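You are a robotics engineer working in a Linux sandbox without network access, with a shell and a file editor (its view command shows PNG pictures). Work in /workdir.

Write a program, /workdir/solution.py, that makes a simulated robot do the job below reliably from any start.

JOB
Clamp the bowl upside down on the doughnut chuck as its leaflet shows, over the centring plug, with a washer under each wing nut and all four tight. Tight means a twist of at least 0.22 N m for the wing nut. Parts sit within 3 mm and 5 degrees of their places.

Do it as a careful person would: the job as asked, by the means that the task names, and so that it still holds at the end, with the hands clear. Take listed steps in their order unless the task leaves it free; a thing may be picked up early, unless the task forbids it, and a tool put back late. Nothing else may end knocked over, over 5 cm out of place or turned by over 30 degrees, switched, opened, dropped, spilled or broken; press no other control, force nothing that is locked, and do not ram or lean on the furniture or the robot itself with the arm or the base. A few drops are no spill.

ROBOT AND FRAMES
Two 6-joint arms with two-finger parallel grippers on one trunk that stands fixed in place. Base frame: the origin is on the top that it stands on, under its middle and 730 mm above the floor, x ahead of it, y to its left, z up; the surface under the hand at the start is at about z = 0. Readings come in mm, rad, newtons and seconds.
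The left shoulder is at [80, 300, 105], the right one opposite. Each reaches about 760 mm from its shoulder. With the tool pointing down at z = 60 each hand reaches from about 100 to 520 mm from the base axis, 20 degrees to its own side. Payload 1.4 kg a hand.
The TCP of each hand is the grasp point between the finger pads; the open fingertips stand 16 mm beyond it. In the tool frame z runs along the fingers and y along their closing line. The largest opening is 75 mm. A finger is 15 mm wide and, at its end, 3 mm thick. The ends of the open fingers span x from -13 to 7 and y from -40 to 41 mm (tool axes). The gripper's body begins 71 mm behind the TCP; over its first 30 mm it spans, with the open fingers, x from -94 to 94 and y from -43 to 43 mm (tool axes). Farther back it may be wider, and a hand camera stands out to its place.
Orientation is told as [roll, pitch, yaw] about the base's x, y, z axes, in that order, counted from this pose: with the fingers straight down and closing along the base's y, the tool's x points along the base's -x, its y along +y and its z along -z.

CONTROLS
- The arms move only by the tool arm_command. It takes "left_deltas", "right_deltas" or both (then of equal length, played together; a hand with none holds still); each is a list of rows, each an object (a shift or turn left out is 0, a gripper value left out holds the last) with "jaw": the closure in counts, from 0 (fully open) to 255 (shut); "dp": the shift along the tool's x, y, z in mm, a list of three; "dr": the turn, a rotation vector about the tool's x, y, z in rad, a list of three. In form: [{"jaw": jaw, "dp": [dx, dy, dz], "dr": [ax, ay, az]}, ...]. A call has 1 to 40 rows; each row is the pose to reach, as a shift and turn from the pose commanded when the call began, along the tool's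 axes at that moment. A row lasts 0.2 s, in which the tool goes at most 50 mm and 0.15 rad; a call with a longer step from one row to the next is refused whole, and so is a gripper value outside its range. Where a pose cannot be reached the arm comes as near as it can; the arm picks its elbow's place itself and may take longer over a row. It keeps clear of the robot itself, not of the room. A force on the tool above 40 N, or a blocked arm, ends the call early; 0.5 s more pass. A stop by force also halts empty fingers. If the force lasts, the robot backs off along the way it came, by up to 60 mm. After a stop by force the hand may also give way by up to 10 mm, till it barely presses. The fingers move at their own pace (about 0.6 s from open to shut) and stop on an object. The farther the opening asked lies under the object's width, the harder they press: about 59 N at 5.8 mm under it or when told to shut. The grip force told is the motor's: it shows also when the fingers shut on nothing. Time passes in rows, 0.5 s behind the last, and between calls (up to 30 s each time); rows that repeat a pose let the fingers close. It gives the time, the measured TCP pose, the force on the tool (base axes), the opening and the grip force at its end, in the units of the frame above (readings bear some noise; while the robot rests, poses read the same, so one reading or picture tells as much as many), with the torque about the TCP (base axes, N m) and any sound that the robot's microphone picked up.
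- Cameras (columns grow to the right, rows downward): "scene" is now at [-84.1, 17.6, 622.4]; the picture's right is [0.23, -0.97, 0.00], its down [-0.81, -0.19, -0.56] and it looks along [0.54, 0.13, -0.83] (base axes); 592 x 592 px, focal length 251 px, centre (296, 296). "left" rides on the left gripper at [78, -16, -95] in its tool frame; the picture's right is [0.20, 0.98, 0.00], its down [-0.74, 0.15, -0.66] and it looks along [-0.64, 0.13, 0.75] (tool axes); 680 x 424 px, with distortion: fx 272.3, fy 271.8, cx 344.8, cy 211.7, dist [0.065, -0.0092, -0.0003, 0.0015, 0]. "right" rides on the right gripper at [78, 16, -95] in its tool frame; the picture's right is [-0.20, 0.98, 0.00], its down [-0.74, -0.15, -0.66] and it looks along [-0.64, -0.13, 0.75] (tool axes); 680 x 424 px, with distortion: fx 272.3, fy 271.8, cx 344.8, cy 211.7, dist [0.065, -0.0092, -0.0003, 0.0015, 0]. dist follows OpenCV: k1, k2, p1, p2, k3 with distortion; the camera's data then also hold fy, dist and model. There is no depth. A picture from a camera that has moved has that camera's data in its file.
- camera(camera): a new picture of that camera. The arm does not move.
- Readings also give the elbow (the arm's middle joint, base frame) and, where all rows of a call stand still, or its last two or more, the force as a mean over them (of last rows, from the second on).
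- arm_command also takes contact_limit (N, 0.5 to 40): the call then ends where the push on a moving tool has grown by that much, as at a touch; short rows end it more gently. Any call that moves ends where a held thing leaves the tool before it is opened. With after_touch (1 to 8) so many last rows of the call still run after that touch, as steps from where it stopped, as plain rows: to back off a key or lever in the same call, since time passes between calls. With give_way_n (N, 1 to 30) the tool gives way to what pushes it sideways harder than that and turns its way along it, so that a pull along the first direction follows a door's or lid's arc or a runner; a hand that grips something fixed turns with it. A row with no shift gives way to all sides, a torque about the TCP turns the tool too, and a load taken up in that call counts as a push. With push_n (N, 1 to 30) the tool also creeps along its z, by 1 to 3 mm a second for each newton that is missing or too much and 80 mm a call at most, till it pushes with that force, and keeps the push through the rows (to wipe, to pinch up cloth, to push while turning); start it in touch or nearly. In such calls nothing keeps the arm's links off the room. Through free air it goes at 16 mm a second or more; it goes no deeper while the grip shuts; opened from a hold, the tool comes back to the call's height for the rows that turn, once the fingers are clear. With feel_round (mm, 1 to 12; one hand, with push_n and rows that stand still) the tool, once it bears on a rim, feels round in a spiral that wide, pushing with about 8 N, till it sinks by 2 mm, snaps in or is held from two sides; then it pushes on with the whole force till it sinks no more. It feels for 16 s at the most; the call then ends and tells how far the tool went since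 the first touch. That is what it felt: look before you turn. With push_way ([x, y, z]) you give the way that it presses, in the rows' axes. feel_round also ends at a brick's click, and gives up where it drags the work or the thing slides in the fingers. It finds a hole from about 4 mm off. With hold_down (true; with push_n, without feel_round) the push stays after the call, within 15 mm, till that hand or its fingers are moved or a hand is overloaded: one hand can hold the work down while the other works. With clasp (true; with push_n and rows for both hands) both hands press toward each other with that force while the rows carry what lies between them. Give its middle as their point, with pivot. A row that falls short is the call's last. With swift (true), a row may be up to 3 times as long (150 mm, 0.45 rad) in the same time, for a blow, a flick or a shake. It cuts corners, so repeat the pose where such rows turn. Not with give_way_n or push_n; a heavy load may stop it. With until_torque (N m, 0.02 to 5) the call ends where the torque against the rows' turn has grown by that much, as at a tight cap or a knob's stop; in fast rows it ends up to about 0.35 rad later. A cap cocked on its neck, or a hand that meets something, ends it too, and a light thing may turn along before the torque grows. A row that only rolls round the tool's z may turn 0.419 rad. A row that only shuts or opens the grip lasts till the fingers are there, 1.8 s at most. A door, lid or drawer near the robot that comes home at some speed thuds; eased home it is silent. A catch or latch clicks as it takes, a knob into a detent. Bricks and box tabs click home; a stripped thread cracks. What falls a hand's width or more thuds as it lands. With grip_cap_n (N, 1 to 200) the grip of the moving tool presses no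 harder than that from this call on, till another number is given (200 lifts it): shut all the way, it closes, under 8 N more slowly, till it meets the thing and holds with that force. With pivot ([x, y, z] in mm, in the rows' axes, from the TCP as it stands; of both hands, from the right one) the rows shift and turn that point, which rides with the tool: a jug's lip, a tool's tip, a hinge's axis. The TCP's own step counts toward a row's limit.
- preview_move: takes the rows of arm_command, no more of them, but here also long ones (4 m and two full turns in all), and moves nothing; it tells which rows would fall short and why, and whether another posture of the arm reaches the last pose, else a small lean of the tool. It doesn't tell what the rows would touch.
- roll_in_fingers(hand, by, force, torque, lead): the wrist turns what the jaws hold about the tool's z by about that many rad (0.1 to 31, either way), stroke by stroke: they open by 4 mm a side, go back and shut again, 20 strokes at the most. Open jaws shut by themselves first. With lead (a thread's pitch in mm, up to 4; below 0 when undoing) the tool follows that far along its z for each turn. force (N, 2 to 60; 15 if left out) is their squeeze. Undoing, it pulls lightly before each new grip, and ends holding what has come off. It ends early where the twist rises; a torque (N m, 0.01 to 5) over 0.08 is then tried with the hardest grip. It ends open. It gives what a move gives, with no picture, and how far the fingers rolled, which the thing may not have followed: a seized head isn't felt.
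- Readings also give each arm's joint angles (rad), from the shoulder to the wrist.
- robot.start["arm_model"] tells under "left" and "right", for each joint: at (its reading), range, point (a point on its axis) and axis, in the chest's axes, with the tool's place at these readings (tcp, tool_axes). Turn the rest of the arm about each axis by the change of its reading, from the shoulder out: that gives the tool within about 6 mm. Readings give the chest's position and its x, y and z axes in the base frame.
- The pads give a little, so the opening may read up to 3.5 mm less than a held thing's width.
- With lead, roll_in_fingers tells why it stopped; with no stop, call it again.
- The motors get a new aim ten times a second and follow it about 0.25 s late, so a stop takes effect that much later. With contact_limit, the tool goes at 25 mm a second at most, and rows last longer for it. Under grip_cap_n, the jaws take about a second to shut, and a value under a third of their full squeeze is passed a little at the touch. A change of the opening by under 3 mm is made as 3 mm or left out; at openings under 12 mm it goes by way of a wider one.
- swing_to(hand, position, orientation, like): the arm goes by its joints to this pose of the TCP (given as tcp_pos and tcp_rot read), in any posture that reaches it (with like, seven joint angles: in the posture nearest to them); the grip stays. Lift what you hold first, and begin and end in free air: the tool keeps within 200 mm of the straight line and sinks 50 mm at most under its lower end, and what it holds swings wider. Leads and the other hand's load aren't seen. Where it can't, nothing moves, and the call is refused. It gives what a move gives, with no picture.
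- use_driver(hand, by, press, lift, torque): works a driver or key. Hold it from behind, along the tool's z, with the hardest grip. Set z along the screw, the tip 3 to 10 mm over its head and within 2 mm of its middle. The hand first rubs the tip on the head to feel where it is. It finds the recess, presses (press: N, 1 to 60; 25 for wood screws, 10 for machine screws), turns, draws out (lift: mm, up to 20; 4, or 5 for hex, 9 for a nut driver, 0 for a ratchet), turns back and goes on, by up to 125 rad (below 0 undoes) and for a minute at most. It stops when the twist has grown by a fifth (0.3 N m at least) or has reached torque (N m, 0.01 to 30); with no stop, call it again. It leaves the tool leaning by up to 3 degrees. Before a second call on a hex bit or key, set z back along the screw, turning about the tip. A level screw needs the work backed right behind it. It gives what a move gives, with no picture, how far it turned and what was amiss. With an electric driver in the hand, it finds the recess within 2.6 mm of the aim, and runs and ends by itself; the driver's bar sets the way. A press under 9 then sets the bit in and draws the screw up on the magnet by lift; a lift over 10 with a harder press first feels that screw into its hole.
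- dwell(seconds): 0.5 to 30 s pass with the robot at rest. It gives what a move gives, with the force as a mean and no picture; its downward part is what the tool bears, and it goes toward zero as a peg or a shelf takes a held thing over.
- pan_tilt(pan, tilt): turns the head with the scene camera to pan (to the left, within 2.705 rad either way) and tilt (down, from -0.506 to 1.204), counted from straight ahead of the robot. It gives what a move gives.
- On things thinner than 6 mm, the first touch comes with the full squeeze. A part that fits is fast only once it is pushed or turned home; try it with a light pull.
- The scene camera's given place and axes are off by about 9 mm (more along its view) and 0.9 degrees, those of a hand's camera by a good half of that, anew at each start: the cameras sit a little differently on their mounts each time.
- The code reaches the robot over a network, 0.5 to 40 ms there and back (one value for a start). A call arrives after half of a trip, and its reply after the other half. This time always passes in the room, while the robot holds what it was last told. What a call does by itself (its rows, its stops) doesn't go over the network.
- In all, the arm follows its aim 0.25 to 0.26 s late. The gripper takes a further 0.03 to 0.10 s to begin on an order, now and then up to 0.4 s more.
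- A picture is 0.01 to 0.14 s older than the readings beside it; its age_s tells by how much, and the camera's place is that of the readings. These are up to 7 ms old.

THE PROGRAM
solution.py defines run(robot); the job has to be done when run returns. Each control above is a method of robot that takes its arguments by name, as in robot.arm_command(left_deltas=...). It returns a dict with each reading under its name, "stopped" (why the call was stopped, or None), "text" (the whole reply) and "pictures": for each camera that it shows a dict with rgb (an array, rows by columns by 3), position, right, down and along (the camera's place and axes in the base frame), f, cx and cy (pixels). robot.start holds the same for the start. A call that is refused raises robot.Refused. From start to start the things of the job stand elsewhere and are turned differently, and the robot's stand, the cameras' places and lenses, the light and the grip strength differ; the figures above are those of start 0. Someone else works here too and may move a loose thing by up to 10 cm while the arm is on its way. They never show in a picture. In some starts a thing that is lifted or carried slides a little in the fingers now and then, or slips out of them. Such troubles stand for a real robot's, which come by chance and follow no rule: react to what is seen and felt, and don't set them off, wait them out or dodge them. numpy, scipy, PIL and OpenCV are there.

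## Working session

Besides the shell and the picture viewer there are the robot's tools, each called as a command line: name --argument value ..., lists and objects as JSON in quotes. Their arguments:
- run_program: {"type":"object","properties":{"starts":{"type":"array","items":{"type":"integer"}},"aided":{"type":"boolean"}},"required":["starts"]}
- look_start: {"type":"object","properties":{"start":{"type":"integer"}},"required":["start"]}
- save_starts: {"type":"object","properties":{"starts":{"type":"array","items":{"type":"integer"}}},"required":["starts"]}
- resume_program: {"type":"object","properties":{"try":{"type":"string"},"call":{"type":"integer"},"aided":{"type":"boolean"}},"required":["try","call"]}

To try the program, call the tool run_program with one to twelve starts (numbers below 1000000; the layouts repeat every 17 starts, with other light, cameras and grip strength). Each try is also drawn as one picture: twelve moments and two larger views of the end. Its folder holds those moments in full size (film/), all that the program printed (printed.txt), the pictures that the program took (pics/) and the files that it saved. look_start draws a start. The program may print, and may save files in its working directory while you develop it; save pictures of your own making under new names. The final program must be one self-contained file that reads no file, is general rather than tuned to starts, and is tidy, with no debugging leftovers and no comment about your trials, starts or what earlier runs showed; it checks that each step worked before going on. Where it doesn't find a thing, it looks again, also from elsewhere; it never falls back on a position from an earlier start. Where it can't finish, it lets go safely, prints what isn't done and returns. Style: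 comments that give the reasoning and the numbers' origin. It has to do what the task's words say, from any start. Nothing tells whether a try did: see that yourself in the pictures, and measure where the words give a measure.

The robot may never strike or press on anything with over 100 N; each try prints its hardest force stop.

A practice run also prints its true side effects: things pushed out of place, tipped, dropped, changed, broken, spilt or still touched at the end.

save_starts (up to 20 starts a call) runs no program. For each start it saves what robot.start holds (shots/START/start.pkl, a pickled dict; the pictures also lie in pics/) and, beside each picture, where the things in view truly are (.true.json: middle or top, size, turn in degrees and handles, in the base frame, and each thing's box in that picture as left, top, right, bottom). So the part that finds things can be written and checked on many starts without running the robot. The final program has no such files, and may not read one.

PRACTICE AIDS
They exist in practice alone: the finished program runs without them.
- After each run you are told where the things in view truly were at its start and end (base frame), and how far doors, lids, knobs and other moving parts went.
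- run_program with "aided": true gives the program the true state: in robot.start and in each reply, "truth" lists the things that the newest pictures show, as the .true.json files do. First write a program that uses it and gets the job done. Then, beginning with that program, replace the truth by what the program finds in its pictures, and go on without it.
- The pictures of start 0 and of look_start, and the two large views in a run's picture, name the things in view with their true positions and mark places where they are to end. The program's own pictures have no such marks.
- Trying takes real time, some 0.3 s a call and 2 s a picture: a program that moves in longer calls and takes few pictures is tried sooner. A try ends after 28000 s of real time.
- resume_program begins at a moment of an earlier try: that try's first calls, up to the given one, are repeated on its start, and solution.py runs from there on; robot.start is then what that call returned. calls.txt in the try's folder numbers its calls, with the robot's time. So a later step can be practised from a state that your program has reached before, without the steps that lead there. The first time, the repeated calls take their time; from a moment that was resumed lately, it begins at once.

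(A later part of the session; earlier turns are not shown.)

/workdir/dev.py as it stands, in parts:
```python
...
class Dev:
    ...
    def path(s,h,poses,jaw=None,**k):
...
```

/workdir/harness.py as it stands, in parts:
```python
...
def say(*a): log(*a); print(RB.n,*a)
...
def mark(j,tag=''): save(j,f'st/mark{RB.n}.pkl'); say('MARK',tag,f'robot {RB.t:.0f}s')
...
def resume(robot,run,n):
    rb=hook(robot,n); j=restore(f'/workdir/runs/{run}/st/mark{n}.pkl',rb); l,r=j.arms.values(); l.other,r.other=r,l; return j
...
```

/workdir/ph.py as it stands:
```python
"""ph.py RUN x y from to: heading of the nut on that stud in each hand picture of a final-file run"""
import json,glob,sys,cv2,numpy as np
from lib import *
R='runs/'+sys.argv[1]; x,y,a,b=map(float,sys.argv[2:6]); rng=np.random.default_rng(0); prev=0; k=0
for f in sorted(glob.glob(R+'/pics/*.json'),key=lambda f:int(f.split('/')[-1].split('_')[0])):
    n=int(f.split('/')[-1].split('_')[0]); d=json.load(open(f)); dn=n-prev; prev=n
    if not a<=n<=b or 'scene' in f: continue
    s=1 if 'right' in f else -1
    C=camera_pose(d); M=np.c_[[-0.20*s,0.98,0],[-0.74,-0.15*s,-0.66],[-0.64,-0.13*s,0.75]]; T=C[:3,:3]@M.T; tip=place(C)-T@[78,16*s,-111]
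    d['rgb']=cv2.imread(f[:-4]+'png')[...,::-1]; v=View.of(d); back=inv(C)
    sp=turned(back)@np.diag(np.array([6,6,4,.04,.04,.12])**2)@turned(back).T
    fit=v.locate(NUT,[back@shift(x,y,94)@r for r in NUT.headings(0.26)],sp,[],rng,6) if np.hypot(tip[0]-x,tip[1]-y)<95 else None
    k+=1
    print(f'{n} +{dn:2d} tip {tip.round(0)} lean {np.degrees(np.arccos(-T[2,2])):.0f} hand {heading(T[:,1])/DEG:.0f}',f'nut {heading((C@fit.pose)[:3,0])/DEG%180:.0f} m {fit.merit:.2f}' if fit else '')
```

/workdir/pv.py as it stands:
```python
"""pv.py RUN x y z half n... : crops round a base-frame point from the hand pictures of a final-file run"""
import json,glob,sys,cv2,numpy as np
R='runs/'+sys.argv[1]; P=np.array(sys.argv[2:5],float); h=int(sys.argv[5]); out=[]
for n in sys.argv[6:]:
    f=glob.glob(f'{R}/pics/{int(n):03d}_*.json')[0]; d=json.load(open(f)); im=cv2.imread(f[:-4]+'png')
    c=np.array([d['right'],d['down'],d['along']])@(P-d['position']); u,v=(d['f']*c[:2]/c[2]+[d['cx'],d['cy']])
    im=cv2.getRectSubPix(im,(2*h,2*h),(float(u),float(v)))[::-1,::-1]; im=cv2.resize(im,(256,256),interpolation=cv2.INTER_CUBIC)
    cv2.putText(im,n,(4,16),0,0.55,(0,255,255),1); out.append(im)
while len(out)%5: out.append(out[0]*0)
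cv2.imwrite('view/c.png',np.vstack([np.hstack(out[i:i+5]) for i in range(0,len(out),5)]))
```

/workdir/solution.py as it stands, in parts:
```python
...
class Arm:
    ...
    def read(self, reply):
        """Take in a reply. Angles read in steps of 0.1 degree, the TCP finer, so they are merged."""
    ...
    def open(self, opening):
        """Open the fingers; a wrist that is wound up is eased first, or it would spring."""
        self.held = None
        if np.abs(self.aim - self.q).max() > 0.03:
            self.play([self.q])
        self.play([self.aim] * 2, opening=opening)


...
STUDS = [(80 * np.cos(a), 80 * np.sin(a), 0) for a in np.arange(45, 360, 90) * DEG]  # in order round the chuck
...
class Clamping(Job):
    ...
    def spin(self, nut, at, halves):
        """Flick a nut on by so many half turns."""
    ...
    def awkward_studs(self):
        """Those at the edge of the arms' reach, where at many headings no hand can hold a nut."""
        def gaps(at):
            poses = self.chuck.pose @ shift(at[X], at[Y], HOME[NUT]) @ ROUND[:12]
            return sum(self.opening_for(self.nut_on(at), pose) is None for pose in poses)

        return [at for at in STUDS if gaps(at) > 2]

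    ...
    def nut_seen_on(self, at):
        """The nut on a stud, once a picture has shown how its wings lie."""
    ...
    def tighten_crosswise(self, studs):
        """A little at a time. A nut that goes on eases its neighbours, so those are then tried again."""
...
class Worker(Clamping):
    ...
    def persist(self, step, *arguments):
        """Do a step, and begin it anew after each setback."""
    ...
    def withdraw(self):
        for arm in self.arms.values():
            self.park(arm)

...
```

```bash
cd /workdir; grep -n "forced\|drive\|shove\|spin" runs/075_start107/log.txt | cut -d: -f2- | cut -c1-110 | tail -42; grep "push" runs/075_start107/log.txt | tail -24 | cut -c1-170
```

```text
305 spin 1 12 None left lean 56 z 101.8 -> 96.2 94.8 yaw -85 -85 seen 1 None
316 spin 1 2 None left lean 56 z 94.8 -> 94.1 93.0 yaw -85 -11 seen 1 None
383 spin 2 11 None right lean 18 z 102.3 -> 96.5 95.8 yaw -60 -86 seen 1 None
453 spin 0 10 None right lean 17 z 101.5 -> 96.3 97.5 yaw 15 27 seen 1 None
464 spin 0 3 None right lean 18 z 97.5 -> 95.5 96.6 yaw 15 18 seen 1 None
473 spin 0 2 None right lean 17 z 96.6 -> 95.7 96.2 yaw -175 -175 seen 1 None
555 spin 3 9 None right lean 18 z 101.1 -> 96.1 96.7 yaw 6 7 seen 1 None
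564 spin 3 2 None right lean 18 z 96.7 -> 95.5 96.1 yaw -15 -8 seen 1 None
578 spin 1 3 None left lean 62 z 93.0 -> 91.3 92.6 yaw -77 -77 seen 1 None
600 drive 1 30 False z 92.6 yaw -104 seen 1 None
617 drive 1 15 False z 92.5 yaw -124 seen 1 None
636 shove 1 7 False yaw -124 -> -125 seen 1 None
636 drive 1 7 False z 92.4 yaw -125 seen 1 None
660 shove 1 17 False yaw -125 -> -133 seen 1 None
660 drive 1 17 False z 92.6 yaw -133 seen 1 None
682 shove 1 11 True yaw -133 -> -153 seen 1 None
682 drive 1 11 True z 92.7 yaw -153 seen 1 None
682 forced 1 True [np.float64(96.0), np.float64(92.7), np.float64(95.8), np.float64(96.1)]
682 MARK forced robot 1539s
708 drive 0 180 False z 95.5 yaw 3 seen 1 None
736 drive 2 180 False z 95.3 yaw 108 seen 1 None
761 drive 3 180 False z 95.7 yaw 173 seen 1 None
785 drive 0 180 False z 94.9 yaw -179 seen 1 None
813 drive 2 180 False z 94.7 yaw -71 seen 1 None
846 drive 3 91 True z 95.5 yaw 87 seen 1 None
870 drive 0 180 False z 94.4 yaw -1 seen 1 None
891 drive 2 180 False z 94.2 yaw 110 seen 1 None
920 drive 0 93 True z 94.1 yaw -91 seen 1 None
932 drive 2 11 True z 94.2 yaw 104 seen 1 None
947 drive 3 23 True z 95.4 yaw 67 seen 1 None
958 drive 0 7 True z 94.1 yaw -95 seen 1 None
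970 drive 2 11 True z 94.0 yaw 99 seen 1 None
988 shove 1 0 False yaw -157 -> -155 seen 1 None
988 drive 1 0 False z 92.6 yaw -155 seen 1 None
1006 shove 1 0 False yaw -155 -> -154 seen 1 None
1006 drive 1 0 False z 92.7 yaw -154 seen 1 None
1024 shove 1 0 True yaw -154 -> -157 seen 1 None
1024 drive 1 0 True z 92.6 yaw -157 seen 1 None
1024 forced 1 False [np.float64(94.0), np.float64(92.6), np.float64(94.2), np.float64(95.7)]
1024 MARK forced robot 1976s
982   push [  1.9 -14.9  -4.8] read [-2.9 16.2  0.1] exerted [  1.8 -10.4  -1.4   0. ] tip [ 159.4 -321.7   95.7] [ 157.84 -308.48  105.01] lean 55
983   push [  2.6 -19.8  -6.4] read [-4.  18.3  3.7] exerted [  2.6 -14.6  -3.3   0. ] tip [ 159.5 -321.9   95.2] [ 157.92 -308.71  104.6 ] lean 55
984   push [  3.2 -24.8  -8. ] read [-4.4 21.8  4.4] exerted [  3.2 -20.1  -5.    0.1] tip [ 159.2 -322.3   95.2] [ 157.67 -309.12  104.62] lean 55
985   push [  3.9 -29.8  -9.7] read [-4.5 26.9  7.2] exerted [  3.6 -25.5  -6.7   0.1] tip [ 159.8 -322.8   95.2] [ 158.19 -309.56  104.55] lean 55
986   push 0 read [ 1.2 -9.6  1.6] exerted [ 0.6  0.   0.9 -0. ] tip [ 160.3 -314.4   99.8] [ 158.58 -301.18  109.2 ] lean 55
995   push [ 0. -0. -0.] read [-1.8 11.6 -1.9] exerted [ 0.1  0.6  0.  -0. ] tip [ 160.  -315.2  104. ] [ 158.85 -301.81  113.15] lean 56
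996   push [ 0. -0. -0.] read [-1.   6.  -0.7] exerted [ 0.2  0.4 -0.2  0. ] tip [ 162.1 -317.8  104.1] [ 160.92 -304.37  113.2 ] lean 56
997   push [ 0. -0. -0.] read [-2.2 12.  -2.3] exerted [ 0.2 -1.1 -0.5  0. ] tip [ 161.9 -318.3  101. ] [ 160.76 -305.07  110.35] lean 55
998   push [ 0.5 -5.  -1.6] read [ 0.3 -1.2  1.3] exerted [ 0.6 -3.8 -0.2  0. ] tip [ 161.2 -319.7  102.2] [ 160.07 -306.32  111.48] lean 55
999   push [ 1.1 -9.9 -3.2] read [-3.3 13.9  0.6] exerted [ 1.5 -7.4 -1.8 -0. ] tip [ 158.6 -321.3   95. ] [ 157.51 -308.02  104.35] lean 55
1000   push [  1.6 -14.9  -4.8] read [-2.5  8.4  1.6] exerted [ 1.7 -8.9 -1.1 -0. ] tip [ 159.1 -321.6   95.7] [ 157.98 -308.29  105.11] lean 55
1001   push [  2.1 -19.9  -6.4] read [-3.8 19.4  2.5] exerted [  2.1 -13.3  -2.5  -0. ] tip [ 159.3 -322.1   95. ] [ 158.2  -308.76  104.37] lean 55
1002   push [  2.7 -24.9  -8. ] read [-4.8 28.   2.8] exerted [  2.7 -18.7  -4.4  -0. ] tip [ 159.  -322.4   94.7] [ 157.93 -309.18  104.1 ] lean 55
1003   push [  3.2 -29.8  -9.6] read [-3.7 28.4  6.7] exerted [  3.3 -23.7  -6.1  -0.1] tip [ 159.5 -322.8   94.7] [ 158.37 -309.51  104.1 ] lean 55
1004   push 0 read [ 0.4  0.1 -1.4] exerted [0.4 1.7 1.6 0. ] tip [ 160.5 -316.3   98.6] [ 159.45 -302.94  107.86] lean 55
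1014   push [ 0. -0. -0.] read [-0.8  7.  -1.8] exerted [-0.2 -0.2 -0.4  0.1] tip [ 163.1 -314.   104.2] [ 161.57 -300.58  113.43] lean 56
1015   push [ 0.6 -5.  -1.6] read [-1.2  9.4 -1.4] exerted [ 0.2 -2.2 -0.6 -0. ] tip [ 163.9 -318.3   99.8] [ 162.38 -304.84  108.96] lean 56
1016   push [ 0.6 -5.  -1.6] read [-1.5 11.7 -0.1] exerted [ 0.  -2.6 -0.3  0. ] tip [ 163.7 -318.7   95.2] [ 162.22 -305.46  104.56] lean 55
1017   push [ 1.2 -9.9 -3.2] read [ 0.9  4.8 -0.7] exerted [ 0.2 -4.6  0.3  0.1] tip [ 164.1 -319.1   96.3] [ 162.56 -305.83  105.67] lean 55
1018   push [  1.8 -14.9  -4.8] read [-1.3  8.6  1.2] exerted [  0.8 -10.5  -1.7   0.1] tip [ 163.8 -319.4   96.1] [ 162.33 -306.23  105.52] lean 55
1019   push [  2.3 -19.9  -6.4] read [-2.5 21.5  1.5] exerted [  1.6 -16.1  -3.4   0. ] tip [ 163.9 -319.8   95.7] [ 162.33 -306.62  105.07] lean 55
1020   push [  2.9 -24.8  -8. ] read [-2.3 21.9  4.9] exerted [  2.1 -20.1  -4.8   0. ] tip [ 164.2 -320.5   95.1] [ 162.61 -307.26  104.53] lean 55
1021   push [  3.5 -29.8  -9.6] read [-2.8 25.1  7.4] exerted [  2.6 -24.6  -6.6   0. ] tip [ 164.1 -320.7   94.9] [ 162.54 -307.51  104.32] lean 55
1022   push 0 read [ 1.5 -1.2 -0.4] exerted [-0.   1.5  1.5 -0. ] tip [ 161.3 -313.9   99.5] [ 159.85 -300.55  108.82] lean 55
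```

```bash
cd /workdir; python3 pv.py 077_start209 148 -328 105 70 $(ls runs/077_start209/pics | grep json | sort -n | cut -d_ -f1 | awk '$1>=948') $(python3 ph.py 077_start209 148 -328 560 930 | grep nut | cut -d' ' -f1 | head -14);  python3 ph.py 077_start209 148 -328 560 930 | grep nut
```

```text
609 + 5 tip [ 111. -331.  162.] lean 63 hand -16 nut 87 m 0.18
619 +10 tip [ 111. -328.  161.] lean 63 hand -16 nut 75 m 0.19
623 + 4 tip [ 148. -345.  155.] lean 62 hand -24 nut 107 m 0.22
635 +12 tip [ 146. -367.  160.] lean 63 hand -23 nut 62 m 0.28
640 + 5 tip [ 150. -346.  152.] lean 62 hand -26 nut 58 m 0.25
644 + 4 tip [ 147. -340.  156.] lean 63 hand -20 nut 73 m 0.24
655 +11 tip [ 149. -358.  158.] lean 63 hand -19 nut 66 m 0.28
659 + 4 tip [ 148. -344.  148.] lean 61 hand -24 nut 72 m 0.26
672 +13 tip [ 148. -360.  157.] lean 62 hand -23 nut 57 m 0.22
677 + 5 tip [ 148. -342.  153.] lean 62 hand -23 nut 71 m 0.23
694 +17 tip [ 139. -379.  149.] lean 63 hand -22 nut 64 m 0.33
698 + 4 tip [ 148. -344.  153.] lean 62 hand -24 nut 104 m 0.22
705 + 7 tip [ 146. -359.  157.] lean 62 hand -23 nut 58 m 0.21
```

View /workdir/view/c.png

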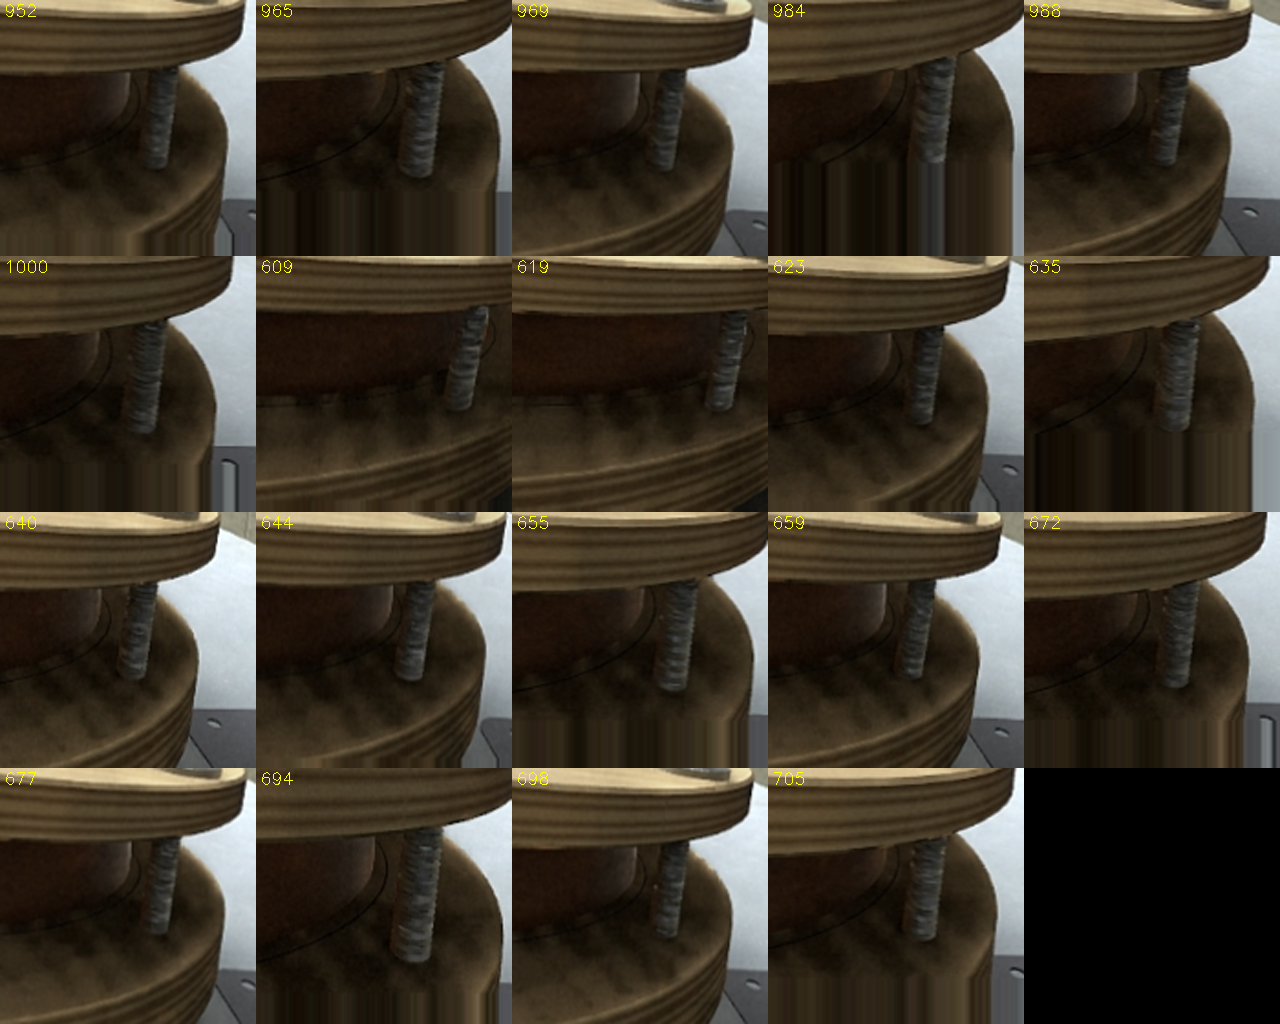

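```bash
cd /workdir; cp solution.py solution_final_v9.py; grep "MARK" runs/075_start107/log.txt | tail -6; cat > exp_lever.py <<'EOF'
import sys; sys.path.insert(0,'/workdir')
from harness import *
import harness
def run(robot):
    j=resume(robot,'075_start107',int(open('/workdir/mark.txt').read()))
    awkward=j.awkward_studs(); at=awkward[0]; say('awkward',[STUDS.index(a) for a in awkward])
    j.persist(lambda: j.spin(j.nut_seen_on(at), at, 3)); mark(j,'spun')
    j.tighten_crosswise([STUDS[k] for k in (0,2,1,3) if STUDS[k] not in awkward]); mark(j,'others')
    for _ in range(3): j.persist(j.pull_up,at)
    j.withdraw()
EOF
grep "MARK next.*fitting the wing nuts" runs/075_start107/log.txt | cut -d' ' -f1 > mark.txt; cat mark.txt; cp exp_lever.py solution.py
```

```text
232 MARK next 10 after fitting washer 4 robot 653s cpu 3s
564 MARK next 11 after fitting the wing nuts robot 1397s cpu 59s
682 MARK forced robot 1539s
1024 MARK forced robot 1976s
1024 MARK next 12 after tightening the wing nuts robot 1976s cpu 55s
1025 MARK next 13 after taking the hands away robot 1983s cpu 0s
564
```

resume_program --try "075_start107" --call 564

```text
start 107: the program ran to its end; ended at 1974 s after 397 calls; force stops 0; side effects: none; picture: runs/078_start107/film.png
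truly, at the start (base frame, mm): centring plug middle [0.0, -549.0, 13.0], turned 157.0 degrees; turned bowl middle [241.0, -631.0, 28.0], turned -84.0 degrees; plywood clamp ring middle [374.0, -143.0, 6.0], turned 162.0 degrees; steel washer middle [91.0, 154.0, 19.0], turned -90.0 degrees; steel washer middle [91.0, 98.0, 19.0], turned -90.0 degrees; steel washer middle [91.0, 42.0, 19.0], turned -90.0 degrees; steel washer middle [91.0, -14.0, 19.0], turned -90.0 degrees; wing nut middle [122.0, 220.0, 6.0], turned 45.0 degrees; wing nut middle [70.0, -81.0, 6.0], turned -41.0 degrees; wing nut middle [160.0, -87.0, 6.0], turned 170.0 degrees; wing nut middle [148.0, -214.0, 6.0], turned -180.0 degrees; ring rest middle [305.0, 100.0, 8.0], turned -90.0 degrees; chuck leaflet middle [470.0, -564.0, 133.0], turned -92.0 degrees; long peg board middle [115.0, 70.0, 11.0], turned -90.0 degrees
truly, at the end (base frame, mm): turned bowl middle [205.0, -385.0, 76.0], turned -38.0 degrees; plywood clamp ring middle [204.0, -385.0, 86.0], turned -180.0 degrees; steel washer middle [148.0, -442.0, 93.0], turned 180.0 degrees; steel washer middle [261.0, -328.0, 93.0], turned 150.0 degrees; steel washer middle [148.0, -329.0, 92.0], turned -106.0 degrees; steel washer middle [261.0, -442.0, 95.0], turned 60.0 degrees; wing nut middle [262.0, -328.0, 105.0], turned 54.0 degrees; wing nut middle [262.0, -442.0, 106.0], turned 158.0 degrees; wing nut middle [148.0, -328.0, 103.0], turned -107.0 degrees; wing nut middle [148.0, -442.0, 104.0], turned 107.0 degrees; ring rest middle [305.0, 100.0, 8.0], turned -90.0 degrees
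564 awkward [1]
578 spin 1 3 None left lean 62 z 93.0 -> 91.2 92.5 yaw -77 -78 seen 1 None
578 MARK spun robot 1433s
603 drive 0 180 False z 95.5 yaw 3 seen 1 None
631 drive 2 180 False z 95.1 yaw 109 seen 1 None
655 drive 3 180 False z 95.7 yaw 170 seen 1 None
681 drive 0 180 False z 95.1 yaw -180 seen 1 None
702 drive 2 180 False z 94.5 yaw -67 seen 1 None
739 drive 3 174 True z 95.2 yaw -0 seen 1 None
763 drive 0 180 False z 94.4 yaw -2 seen 1 None
792 drive 2 180 False z 93.9 yaw 116 seen 1 None
824 drive 0 121 True z 94.0 yaw -119 seen 1 None
836 drive 2 11 True z 94.0 yaw 111 seen 1 None
853 drive 3 27 True z 95.3 yaw -23 seen 1 None
866 drive 0 11 True z 94.1 yaw -125 seen 1 None
878 drive 2 11 True z 94.0 yaw 106 seen 1 None
878 MARK others robot 1827s
893 drive 1 18 True z 92.4 yaw -96 seen 0 None
916 drive 1 25 True z 92.6 yaw -115 seen 0 None
935 SETBACK the fingers closed to 5 mm on the wing nut
Setback: the fingers closed to 5 mm on the wing nut.
960 drive 1 15 False z 92.3 yaw 73 seen 1 None
```

```bash
cd /workdir; cp solution_final_v9.py solution.py; awk '$1>=878' runs/078_start107/log.txt | grep "turn\|shut\|stroke\|drive\|reach" | cut -c1-110
```

```text
878 drive 2 11 True z 94.0 yaw 106 seen 1 None
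884   > ['left hand out of reach, approached as far as the arm can: row 8 (row 8: the arm would meet the other
886 reach left turn 8 lean 62.5
887 shut 14.3 53.9 [ 152.3  -321.28  108.57] lean 63
888   turn 4 twist 0.83 0.41 z 91.9 [ 151.6  -321.47  108.07] lean 62
889   turn 4 twist 0.84 0.63 z 91.7 [ 153.26 -321.59  107.91] lean 61
889 stroke left 15 -> 8 z 92.5 twist 0.84 0.63 w 14.7
893 drive 1 18 True z 92.4 yaw -96 seen 0 None
904   > ['left hand out of reach, approached as far as the arm can: row 8 (row 8: the arm would meet the other
908 reach left turn 8 lean 70.0
909 shut 15.0 53.5 [ 152.3  -321.41  106.87] lean 70
910   turn 4 twist 0.77 0.12 z 91.7 [ 152.96 -321.28  106.19] lean 69
911   turn 8 twist 0.84 0.41 z 91.7 [ 153.42 -322.43  106.28] lean 69
912   turn 3 twist 0.81 0.71 z 91.9 [ 153.94 -322.9   106.39] lean 69
912 stroke left 15 -> 15 z 92.9 twist 0.81 0.71 w 16.8
916 drive 1 25 True z 92.6 yaw -115 seen 0 None
927   > ['left hand out of reach, approached as far as the arm can: row 8 (row 8: the arm would meet the other
929   > ['left hand out of reach, approached as far as the arm can: row 1 (row 1: the arm would meet the other
931   > ['left hand out of reach, approached as far as the arm can: row 1 (row 1: the arm would meet the other
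933   > ['left hand out of reach, approached as far as the arm can: row 1 (row 1: the arm would meet the other
934 reach left turn 7 lean 77.5
935 shut 4.9 54.0 [ 150.64 -319.06  113.95] lean 78
949   > ['left hand out of reach, approached as far as the arm can: row 7 (row 7: the arm would meet the other
951 reach left turn 7 lean 70.0
952 shut 13.3 54.0 [ 153.36 -321.01  107.59] lean 70
953   turn 4 twist 0.32 0.31 z 93.1 [ 153.06 -321.32  107.4 ] lean 70
954   turn 4 twist 0.48 0.45 z 93.3 [ 153.62 -322.03  107.64] lean 69
955   turn 4 twist 0.80 0.55 z 92.9 [ 153.8  -322.47  107.31] lean 69
956   turn 3 twist 0.81 0.46 z 92.9 [ 154.01 -322.75  107.35] lean 69
956 stroke left 15 -> 15 z 93.0 twist 0.81 0.46 w 14.0
960 drive 1 15 False z 92.3 yaw 73 seen 1 None
```

```bash
cd /workdir; cmp solution.py solution_final_v9.py && cmp solution.py runs/077_start209/solution.py && echo same
```

```text
same
```

run_program --starts '[210,211,212,213,214,215]'

```text
start 210: the program ran to its end; ended at 1608 s after 826 calls; force stops 0; side effects: none; picture: runs/079_start210/film.png
truly, at the start (base frame, mm): centring plug middle [168.0, -108.0, 13.0], turned 98.0 degrees; turned bowl middle [376.0, -304.0, 28.0], turned -112.0 degrees; plywood clamp ring middle [525.0, 439.0, 17.0], turned 57.0 degrees; steel washer middle [231.0, 366.0, 19.0], turned -91.0 degrees; steel washer middle [230.0, 310.0, 19.0], turned -91.0 degrees; steel washer middle [229.0, 254.0, 19.0], turned -91.0 degrees; steel washer middle [228.0, 198.0, 19.0], turned -91.0 degrees; wing nut middle [420.0, 125.0, 6.0], turned 105.0 degrees; wing nut middle [289.0, 348.0, 14.0], turned 122.0 degrees; wing nut middle [368.0, 135.0, 6.0], turned 128.0 degrees; wing nut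 middle [488.0, 103.0, 6.0], turned -134.0 degrees; ring rest middle [444.0, 407.0, 8.0], turned -113.0 degrees; long peg board middle [254.0, 281.0, 11.0], turned -91.0 degrees; chuck leaflet middle [625.0, -275.0, 133.0], turned -89.0 degrees; turned spindle middle [413.0, -700.0, 21.0], turned -90.0 degrees; acorn finial middle [267.0, -686.0, 13.0], turned -90.0 degrees
truly, at the end (base frame, mm): turned bowl middle [355.0, -136.0, 76.0], turned -67.0 degrees; plywood clamp ring middle [355.0, -135.0, 86.0], turned 0.0 degrees; steel washer middle [298.0, -191.0, 93.0], turned -105.0 degrees; steel washer middle [411.0, -192.0, 93.0], turned -150.0 degrees; steel washer middle [412.0, -79.0, 92.0], turned 105.0 degrees; wing nut middle [298.0, -78.0, 104.0], turned 176.0 degrees; wing nut middle [298.0, -192.0, 105.0], turned 77.0 degrees; wing nut middle [412.0, -192.0, 105.0], turned 72.0 degrees; wing nut middle [412.0, -78.0, 104.0], turned -40.0 degrees; long peg board middle [254.0, 281.0, 11.0], turned -91.0 degrees
Done: finding the chuck.
Done: calibrating the left arm.
Done: calibrating the right arm.
Done: fitting the plug.
Done: fitting the bowl.
Done: fitting the ring.
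Done: fitting washer 1.
Done: fitting washer 2.
Done: fitting washer 3.
Done: fitting washer 4.
Done: fitting the wing nuts.
Done: tightening the wing nuts.
Done: taking the hands away.
The bowl is clamped and all four wing nuts are tight.

start 211: the program ran to its end; ended at 1619 s after 849 calls; force stops 0; side effects: none; picture: runs/079_start211/film.png
truly, at the start (base frame, mm): centring plug middle [134.0, -143.0, 13.0], turned 47.0 degrees; turned bowl middle [439.0, -317.0, 28.0], turned 111.0 degrees; plywood clamp ring middle [574.0, 376.0, 18.0], turned -31.0 degrees; steel washer middle [257.0, 368.0, 19.0], turned -86.0 degrees; steel washer middle [261.0, 312.0, 19.0], turned -86.0 degrees; steel washer middle [265.0, 257.0, 19.0], turned -86.0 degrees; steel washer middle [269.0, 201.0, 19.0], turned -86.0 degrees; wing nut middle [168.0, 262.0, 6.0], turned 143.0 degrees; wing nut middle [513.0, 93.0, 6.0], turned -136.0 degrees; wing nut middle [301.0, 479.0, 6.0], turned -122.0 degrees; wing nut middle [215.0, 118.0, 6.0], turned 130.0 degrees; long peg board middle [287.0, 286.0, 11.0], turned -86.0 degrees; ring rest middle [507.0, 323.0, 8.0], turned -79.0 degrees; chuck leaflet middle [634.0, -260.0, 133.0], turned -90.0 degrees; turned spindle middle [413.0, -700.0, 21.0], turned -90.0 degrees
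truly, at the end (base frame, mm): turned bowl middle [356.0, -136.0, 76.0], turned 140.0 degrees; plywood clamp ring middle [356.0, -136.0, 86.0], turned -90.0 degrees; steel washer middle [412.0, -192.0, 93.0], turned -106.0 degrees; steel washer middle [299.0, -192.0, 93.0], turned 165.0 degrees; steel washer middle [411.0, -79.0, 93.0], turned -120.0 degrees; wing nut middle [298.0, -192.0, 104.0], turned -95.0 degrees; wing nut middle [412.0, -192.0, 104.0], turned -7.0 degrees; wing nut middle [412.0, -78.0, 104.0], turned -35.0 degrees; wing nut middle [298.0, -78.0, 104.0], turned -84.0 degrees; long peg board middle [285.0, 285.0, 11.0], turned -85.0 degrees
Done: finding the chuck.
Done: calibrating the left arm.
Done: calibrating the right arm.
Done: fitting the plug.
Setback: the bowl is not where it was.
Done: fitting the bowl.
Done: fitting the ring.
Done: fitting washer 1.
Done: fitting washer 2.
Done: fitting washer 3.
Done: fitting washer 4.
Done: fitting the wing nuts.
Done: tightening the wing nuts.
Done: taking the hands away.
The bowl is clamped and all four wing nuts are tight.

start 212: the program ran to its end; ended at 2122 s after 918 calls; force stops 0; side effects: none; picture: runs/079_start212/film.png
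truly, at the start (base frame, mm): centring plug middle [176.0, -192.0, 13.0], turned 177.0 degrees; turned bowl middle [344.0, -393.0, 28.0], turned 93.0 degrees; plywood clamp ring middle [611.0, 361.0, 17.0], turned 119.0 degrees; steel washer middle [237.0, 435.0, 19.0], turned -91.0 degrees; steel washer middle [236.0, 379.0, 19.0], turned -91.0 degrees; steel washer middle [236.0, 323.0, 19.0], turned -91.0 degrees; steel washer middle [235.0, 267.0, 19.0], turned -91.0 degrees; wing nut middle [144.0, 287.0, 6.0], turned -24.0 degrees; wing nut middle [413.0, 158.0, 6.0], turned -52.0 degrees; wing nut middle [161.0, 348.0, 6.0], turned -116.0 degrees; wing nut middle [360.0, 165.0, 6.0], turned 127.0 degrees; long peg board middle [260.0, 351.0, 11.0], turned -91.0 degrees; chuck leaflet middle [634.0, -260.0, 133.0], turned -90.0 degrees; turned spindle middle [413.0, -700.0, 21.0], turned -90.0 degrees; acorn finial middle [267.0, -686.0, 13.0], turned -90.0 degrees; ring rest middle [553.0, 298.0, 8.0], turned -102.0 degrees
truly, at the end (base frame, mm): turned bowl middle [354.0, -135.0, 76.0], turned 138.0 degrees; plywood clamp ring middle [355.0, -135.0, 86.0], turned 90.0 degrees; steel washer middle [412.0, -79.0, 93.0], turned -165.0 degrees; steel washer middle [299.0, -78.0, 94.0], turned 60.0 degrees; steel washer middle [412.0, -191.0, 93.0], turned -121.0 degrees; steel washer middle [298.0, -191.0, 93.0], turned 105.0 degrees; wing nut middle [298.0, -192.0, 104.0], turned 123.0 degrees; wing nut middle [412.0, -78.0, 105.0], turned 53.0 degrees; wing nut middle [298.0, -78.0, 105.0], turned 126.0 degrees; wing nut middle [412.0, -192.0, 104.0], turned -111.0 degrees; long peg board middle [259.0, 351.0, 11.0], turned -91.0 degrees
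Done: finding the chuck.
Done: calibrating the left arm.
Done: calibrating the right arm.
Done: fitting the plug.
Done: fitting the bowl.
Done: fitting the ring.
Done: fitting washer 1.
Done: fitting washer 2.
Done: fitting washer 3.
Done: fitting washer 4.
Setback: the left arm stopped short (stopped in row 4 (left hand): the held thing left the tool; the commanded pose is now the measured one).
Done: fitting the wing nuts.
Done: tightening the wing nuts.
Done: taking the hands away.
The bowl is clamped and all four wing nuts are tight.

start 213: the program ran to its end; ended at 2123 s after 965 calls; force stops 0; side effects: none; picture: runs/079_start213/film.png
truly, at the start (base frame, mm): centring plug middle [196.0, -159.0, 13.0], turned -64.0 degrees; turned bowl middle [384.0, -306.0, 28.0], turned -95.0 degrees; plywood clamp ring middle [515.0, 316.0, 21.0], turned -172.0 degrees; steel washer middle [293.0, 296.0, 19.0], turned -107.0 degrees; steel washer middle [276.0, 242.0, 19.0], turned -107.0 degrees; steel washer middle [260.0, 189.0, 19.0], turned -107.0 degrees; steel washer middle [244.0, 135.0, 19.0], turned -107.0 degrees; wing nut middle [172.0, 207.0, 6.0], turned 5.0 degrees; wing nut middle [556.0, 133.0, 6.0], turned 102.0 degrees; wing nut middle [320.0, -11.0, 6.0], turned 27.0 degrees; ring rest middle [480.0, 271.0, 8.0], turned -116.0 degrees; long peg board middle [291.0, 209.0, 11.0], turned -107.0 degrees; chuck leaflet middle [611.0, -212.0, 133.0], turned -95.0 degrees; turned spindle middle [413.0, -700.0, 21.0], turned -90.0 degrees; acorn finial middle [267.0, -686.0, 13.0], turned -90.0 degrees
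truly, at the end (base frame, mm): turned bowl middle [356.0, -136.0, 76.0], turned -94.0 degrees; plywood clamp ring middle [355.0, -135.0, 86.0], turned 90.0 degrees; steel washer middle [299.0, -78.0, 92.0], turned -150.0 degrees; steel washer middle [412.0, -192.0, 94.0], turned -166.0 degrees; steel washer middle [298.0, -192.0, 92.0], turned 74.0 degrees; steel washer middle [412.0, -79.0, 93.0], turned -150.0 degrees; wing nut middle [412.0, -78.0, 105.0], turned -86.0 degrees; wing nut middle [412.0, -192.0, 105.0], turned -160.0 degrees; wing nut middle [298.0, -192.0, 104.0], turned -134.0 degrees; wing nut middle [298.0, -78.0, 103.0], turned 112.0 degrees; long peg board middle [292.0, 207.0, 11.0], turned -107.0 degrees
Done: finding the chuck.
Done: calibrating the left arm.
Done: calibrating the right arm.
Done: fitting the plug.
Setback: the right arm stopped short (stopped in row 12 (right hand): the held thing left the tool; the commanded pose is now the measured one).
Done: fitting the bowl.
Done: fitting the ring.
Done: fitting washer 1.
Done: fitting washer 2.
Done: fitting washer 3.
Done: fitting washer 4.
Setback: the wing nut is not where it was.
Setback: the fingers closed to 0 mm on the wing nut.
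Done: fitting the wing nuts.
Done: tightening the wing nuts.
Done: taking the hands away.
The bowl is clamped and all four wing nuts are tight.

start 214: the program ran to its end; ended at 1979 s after 961 calls; force stops 0; side effects: none; picture: runs/079_start214/film.png
truly, at the start (base frame, mm): centring plug middle [153.0, -88.0, 13.0], turned -59.0 degrees; turned bowl middle [311.0, -406.0, 28.0], turned 10.0 degrees; plywood clamp ring middle [561.0, 319.0, 16.0], turned 178.0 degrees; steel washer middle [269.0, 390.0, 19.0], turned -97.0 degrees; steel washer middle [263.0, 335.0, 19.0], turned -97.0 degrees; steel washer middle [256.0, 279.0, 19.0], turned -97.0 degrees; steel washer middle [250.0, 223.0, 19.0], turned -97.0 degrees; wing nut middle [233.0, 458.0, 6.0], turned -46.0 degrees; wing nut middle [283.0, 461.0, 6.0], turned 114.0 degrees; wing nut middle [172.0, 224.0, 6.0], turned -38.0 degrees; wing nut middle [530.0, 135.0, 6.0], turned 174.0 degrees; chuck leaflet middle [575.0, -366.0, 133.0], turned -79.0 degrees; long peg board middle [283.0, 304.0, 11.0], turned -97.0 degrees; turned spindle middle [413.0, -700.0, 21.0], turned -90.0 degrees; acorn finial middle [267.0, -686.0, 13.0], turned -90.0 degrees
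truly, at the end (base frame, mm): turned bowl middle [356.0, -135.0, 76.0], turned 70.0 degrees; plywood clamp ring middle [356.0, -135.0, 86.0], turned 90.0 degrees; steel washer middle [299.0, -78.0, 93.0], turned -165.0 degrees; steel washer middle [412.0, -192.0, 93.0], turned -76.0 degrees; steel washer middle [299.0, -191.0, 93.0], turned 150.0 degrees; steel washer middle [412.0, -78.0, 93.0], turned 105.0 degrees; wing nut middle [412.0, -78.0, 104.0], turned -101.0 degrees; wing nut middle [298.0, -192.0, 104.0], turned 70.0 degrees; wing nut middle [298.0, -78.0, 104.0], turned 25.0 degrees; wing nut middle [412.0, -192.0, 104.0], turned -75.0 degrees; long peg board middle [282.0, 304.0, 11.0], turned -97.0 degrees
Done: finding the chuck.
Done: calibrating the left arm.
Done: calibrating the right arm.
Done: fitting the plug.
Done: fitting the bowl.
Done: fitting the ring.
Done: fitting washer 1.
Done: fitting washer 2.
Done: fitting washer 3.
Done: fitting washer 4.
Setback: the fingers closed to 0 mm on the wing nut.
Setback: the fingers closed to 0 mm on the wing nut.
Setback: the fingers closed to 0 mm on the wing nut.
Setback: the fingers closed to 0 mm on the wing nut.
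Done: fitting the wing nuts.
Done: tightening the wing nuts.
Done: taking the hands away.
The bowl is clamped and all four wing nuts are tight.

start 215: the program ran to its end; ended at 1820 s after 936 calls; force stops 0; side effects: none; picture: runs/079_start215/film.png
truly, at the start (base frame, mm): centring plug middle [109.0, -577.0, 13.0], turned 112.0 degrees; turned bowl middle [365.0, -604.0, 28.0], turned -82.0 degrees; plywood clamp ring middle [481.0, 235.0, 18.0], turned 156.0 degrees; steel washer middle [98.0, 162.0, 19.0], turned -58.0 degrees; steel washer middle [128.0, 115.0, 19.0], turned -58.0 degrees; steel washer middle [158.0, 68.0, 19.0], turned -58.0 degrees; steel washer middle [188.0, 20.0, 19.0], turned -58.0 degrees; wing nut middle [159.0, -138.0, 6.0], turned -45.0 degrees; wing nut middle [217.0, -179.0, 6.0], turned -70.0 degrees; wing nut middle [218.0, -94.0, 6.0], turned 118.0 degrees; wing nut middle [443.0, -107.0, 6.0], turned -161.0 degrees; ring rest middle [468.0, 129.0, 8.0], turned -96.0 degrees; chuck leaflet middle [584.0, -510.0, 133.0], turned -90.0 degrees; long peg board middle [163.0, 104.0, 11.0], turned -58.0 degrees
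truly, at the end (base frame, mm): turned bowl middle [306.0, -385.0, 76.0], turned -66.0 degrees; plywood clamp ring middle [305.0, -385.0, 86.0], turned -90.0 degrees; wing nut middle [248.0, -442.0, 104.0], turned -14.0 degrees; wing nut middle [248.0, -328.0, 104.0], turned -22.0 degrees; long peg board middle [163.0, 103.0, 11.0], turned -57.0 degrees
Done: finding the chuck.
Done: calibrating the left arm.
Done: calibrating the right arm.
Done: fitting the plug.
Done: fitting the bowl.
Done: fitting the ring.
Done: fitting washer 1.
Done: fitting washer 2.
Done: fitting washer 3.
Done: fitting washer 4.
Done: fitting the wing nuts.
Done: tightening the wing nuts.
Done: taking the hands away.
The bowl is clamped and all four wing nuts are tight.
```

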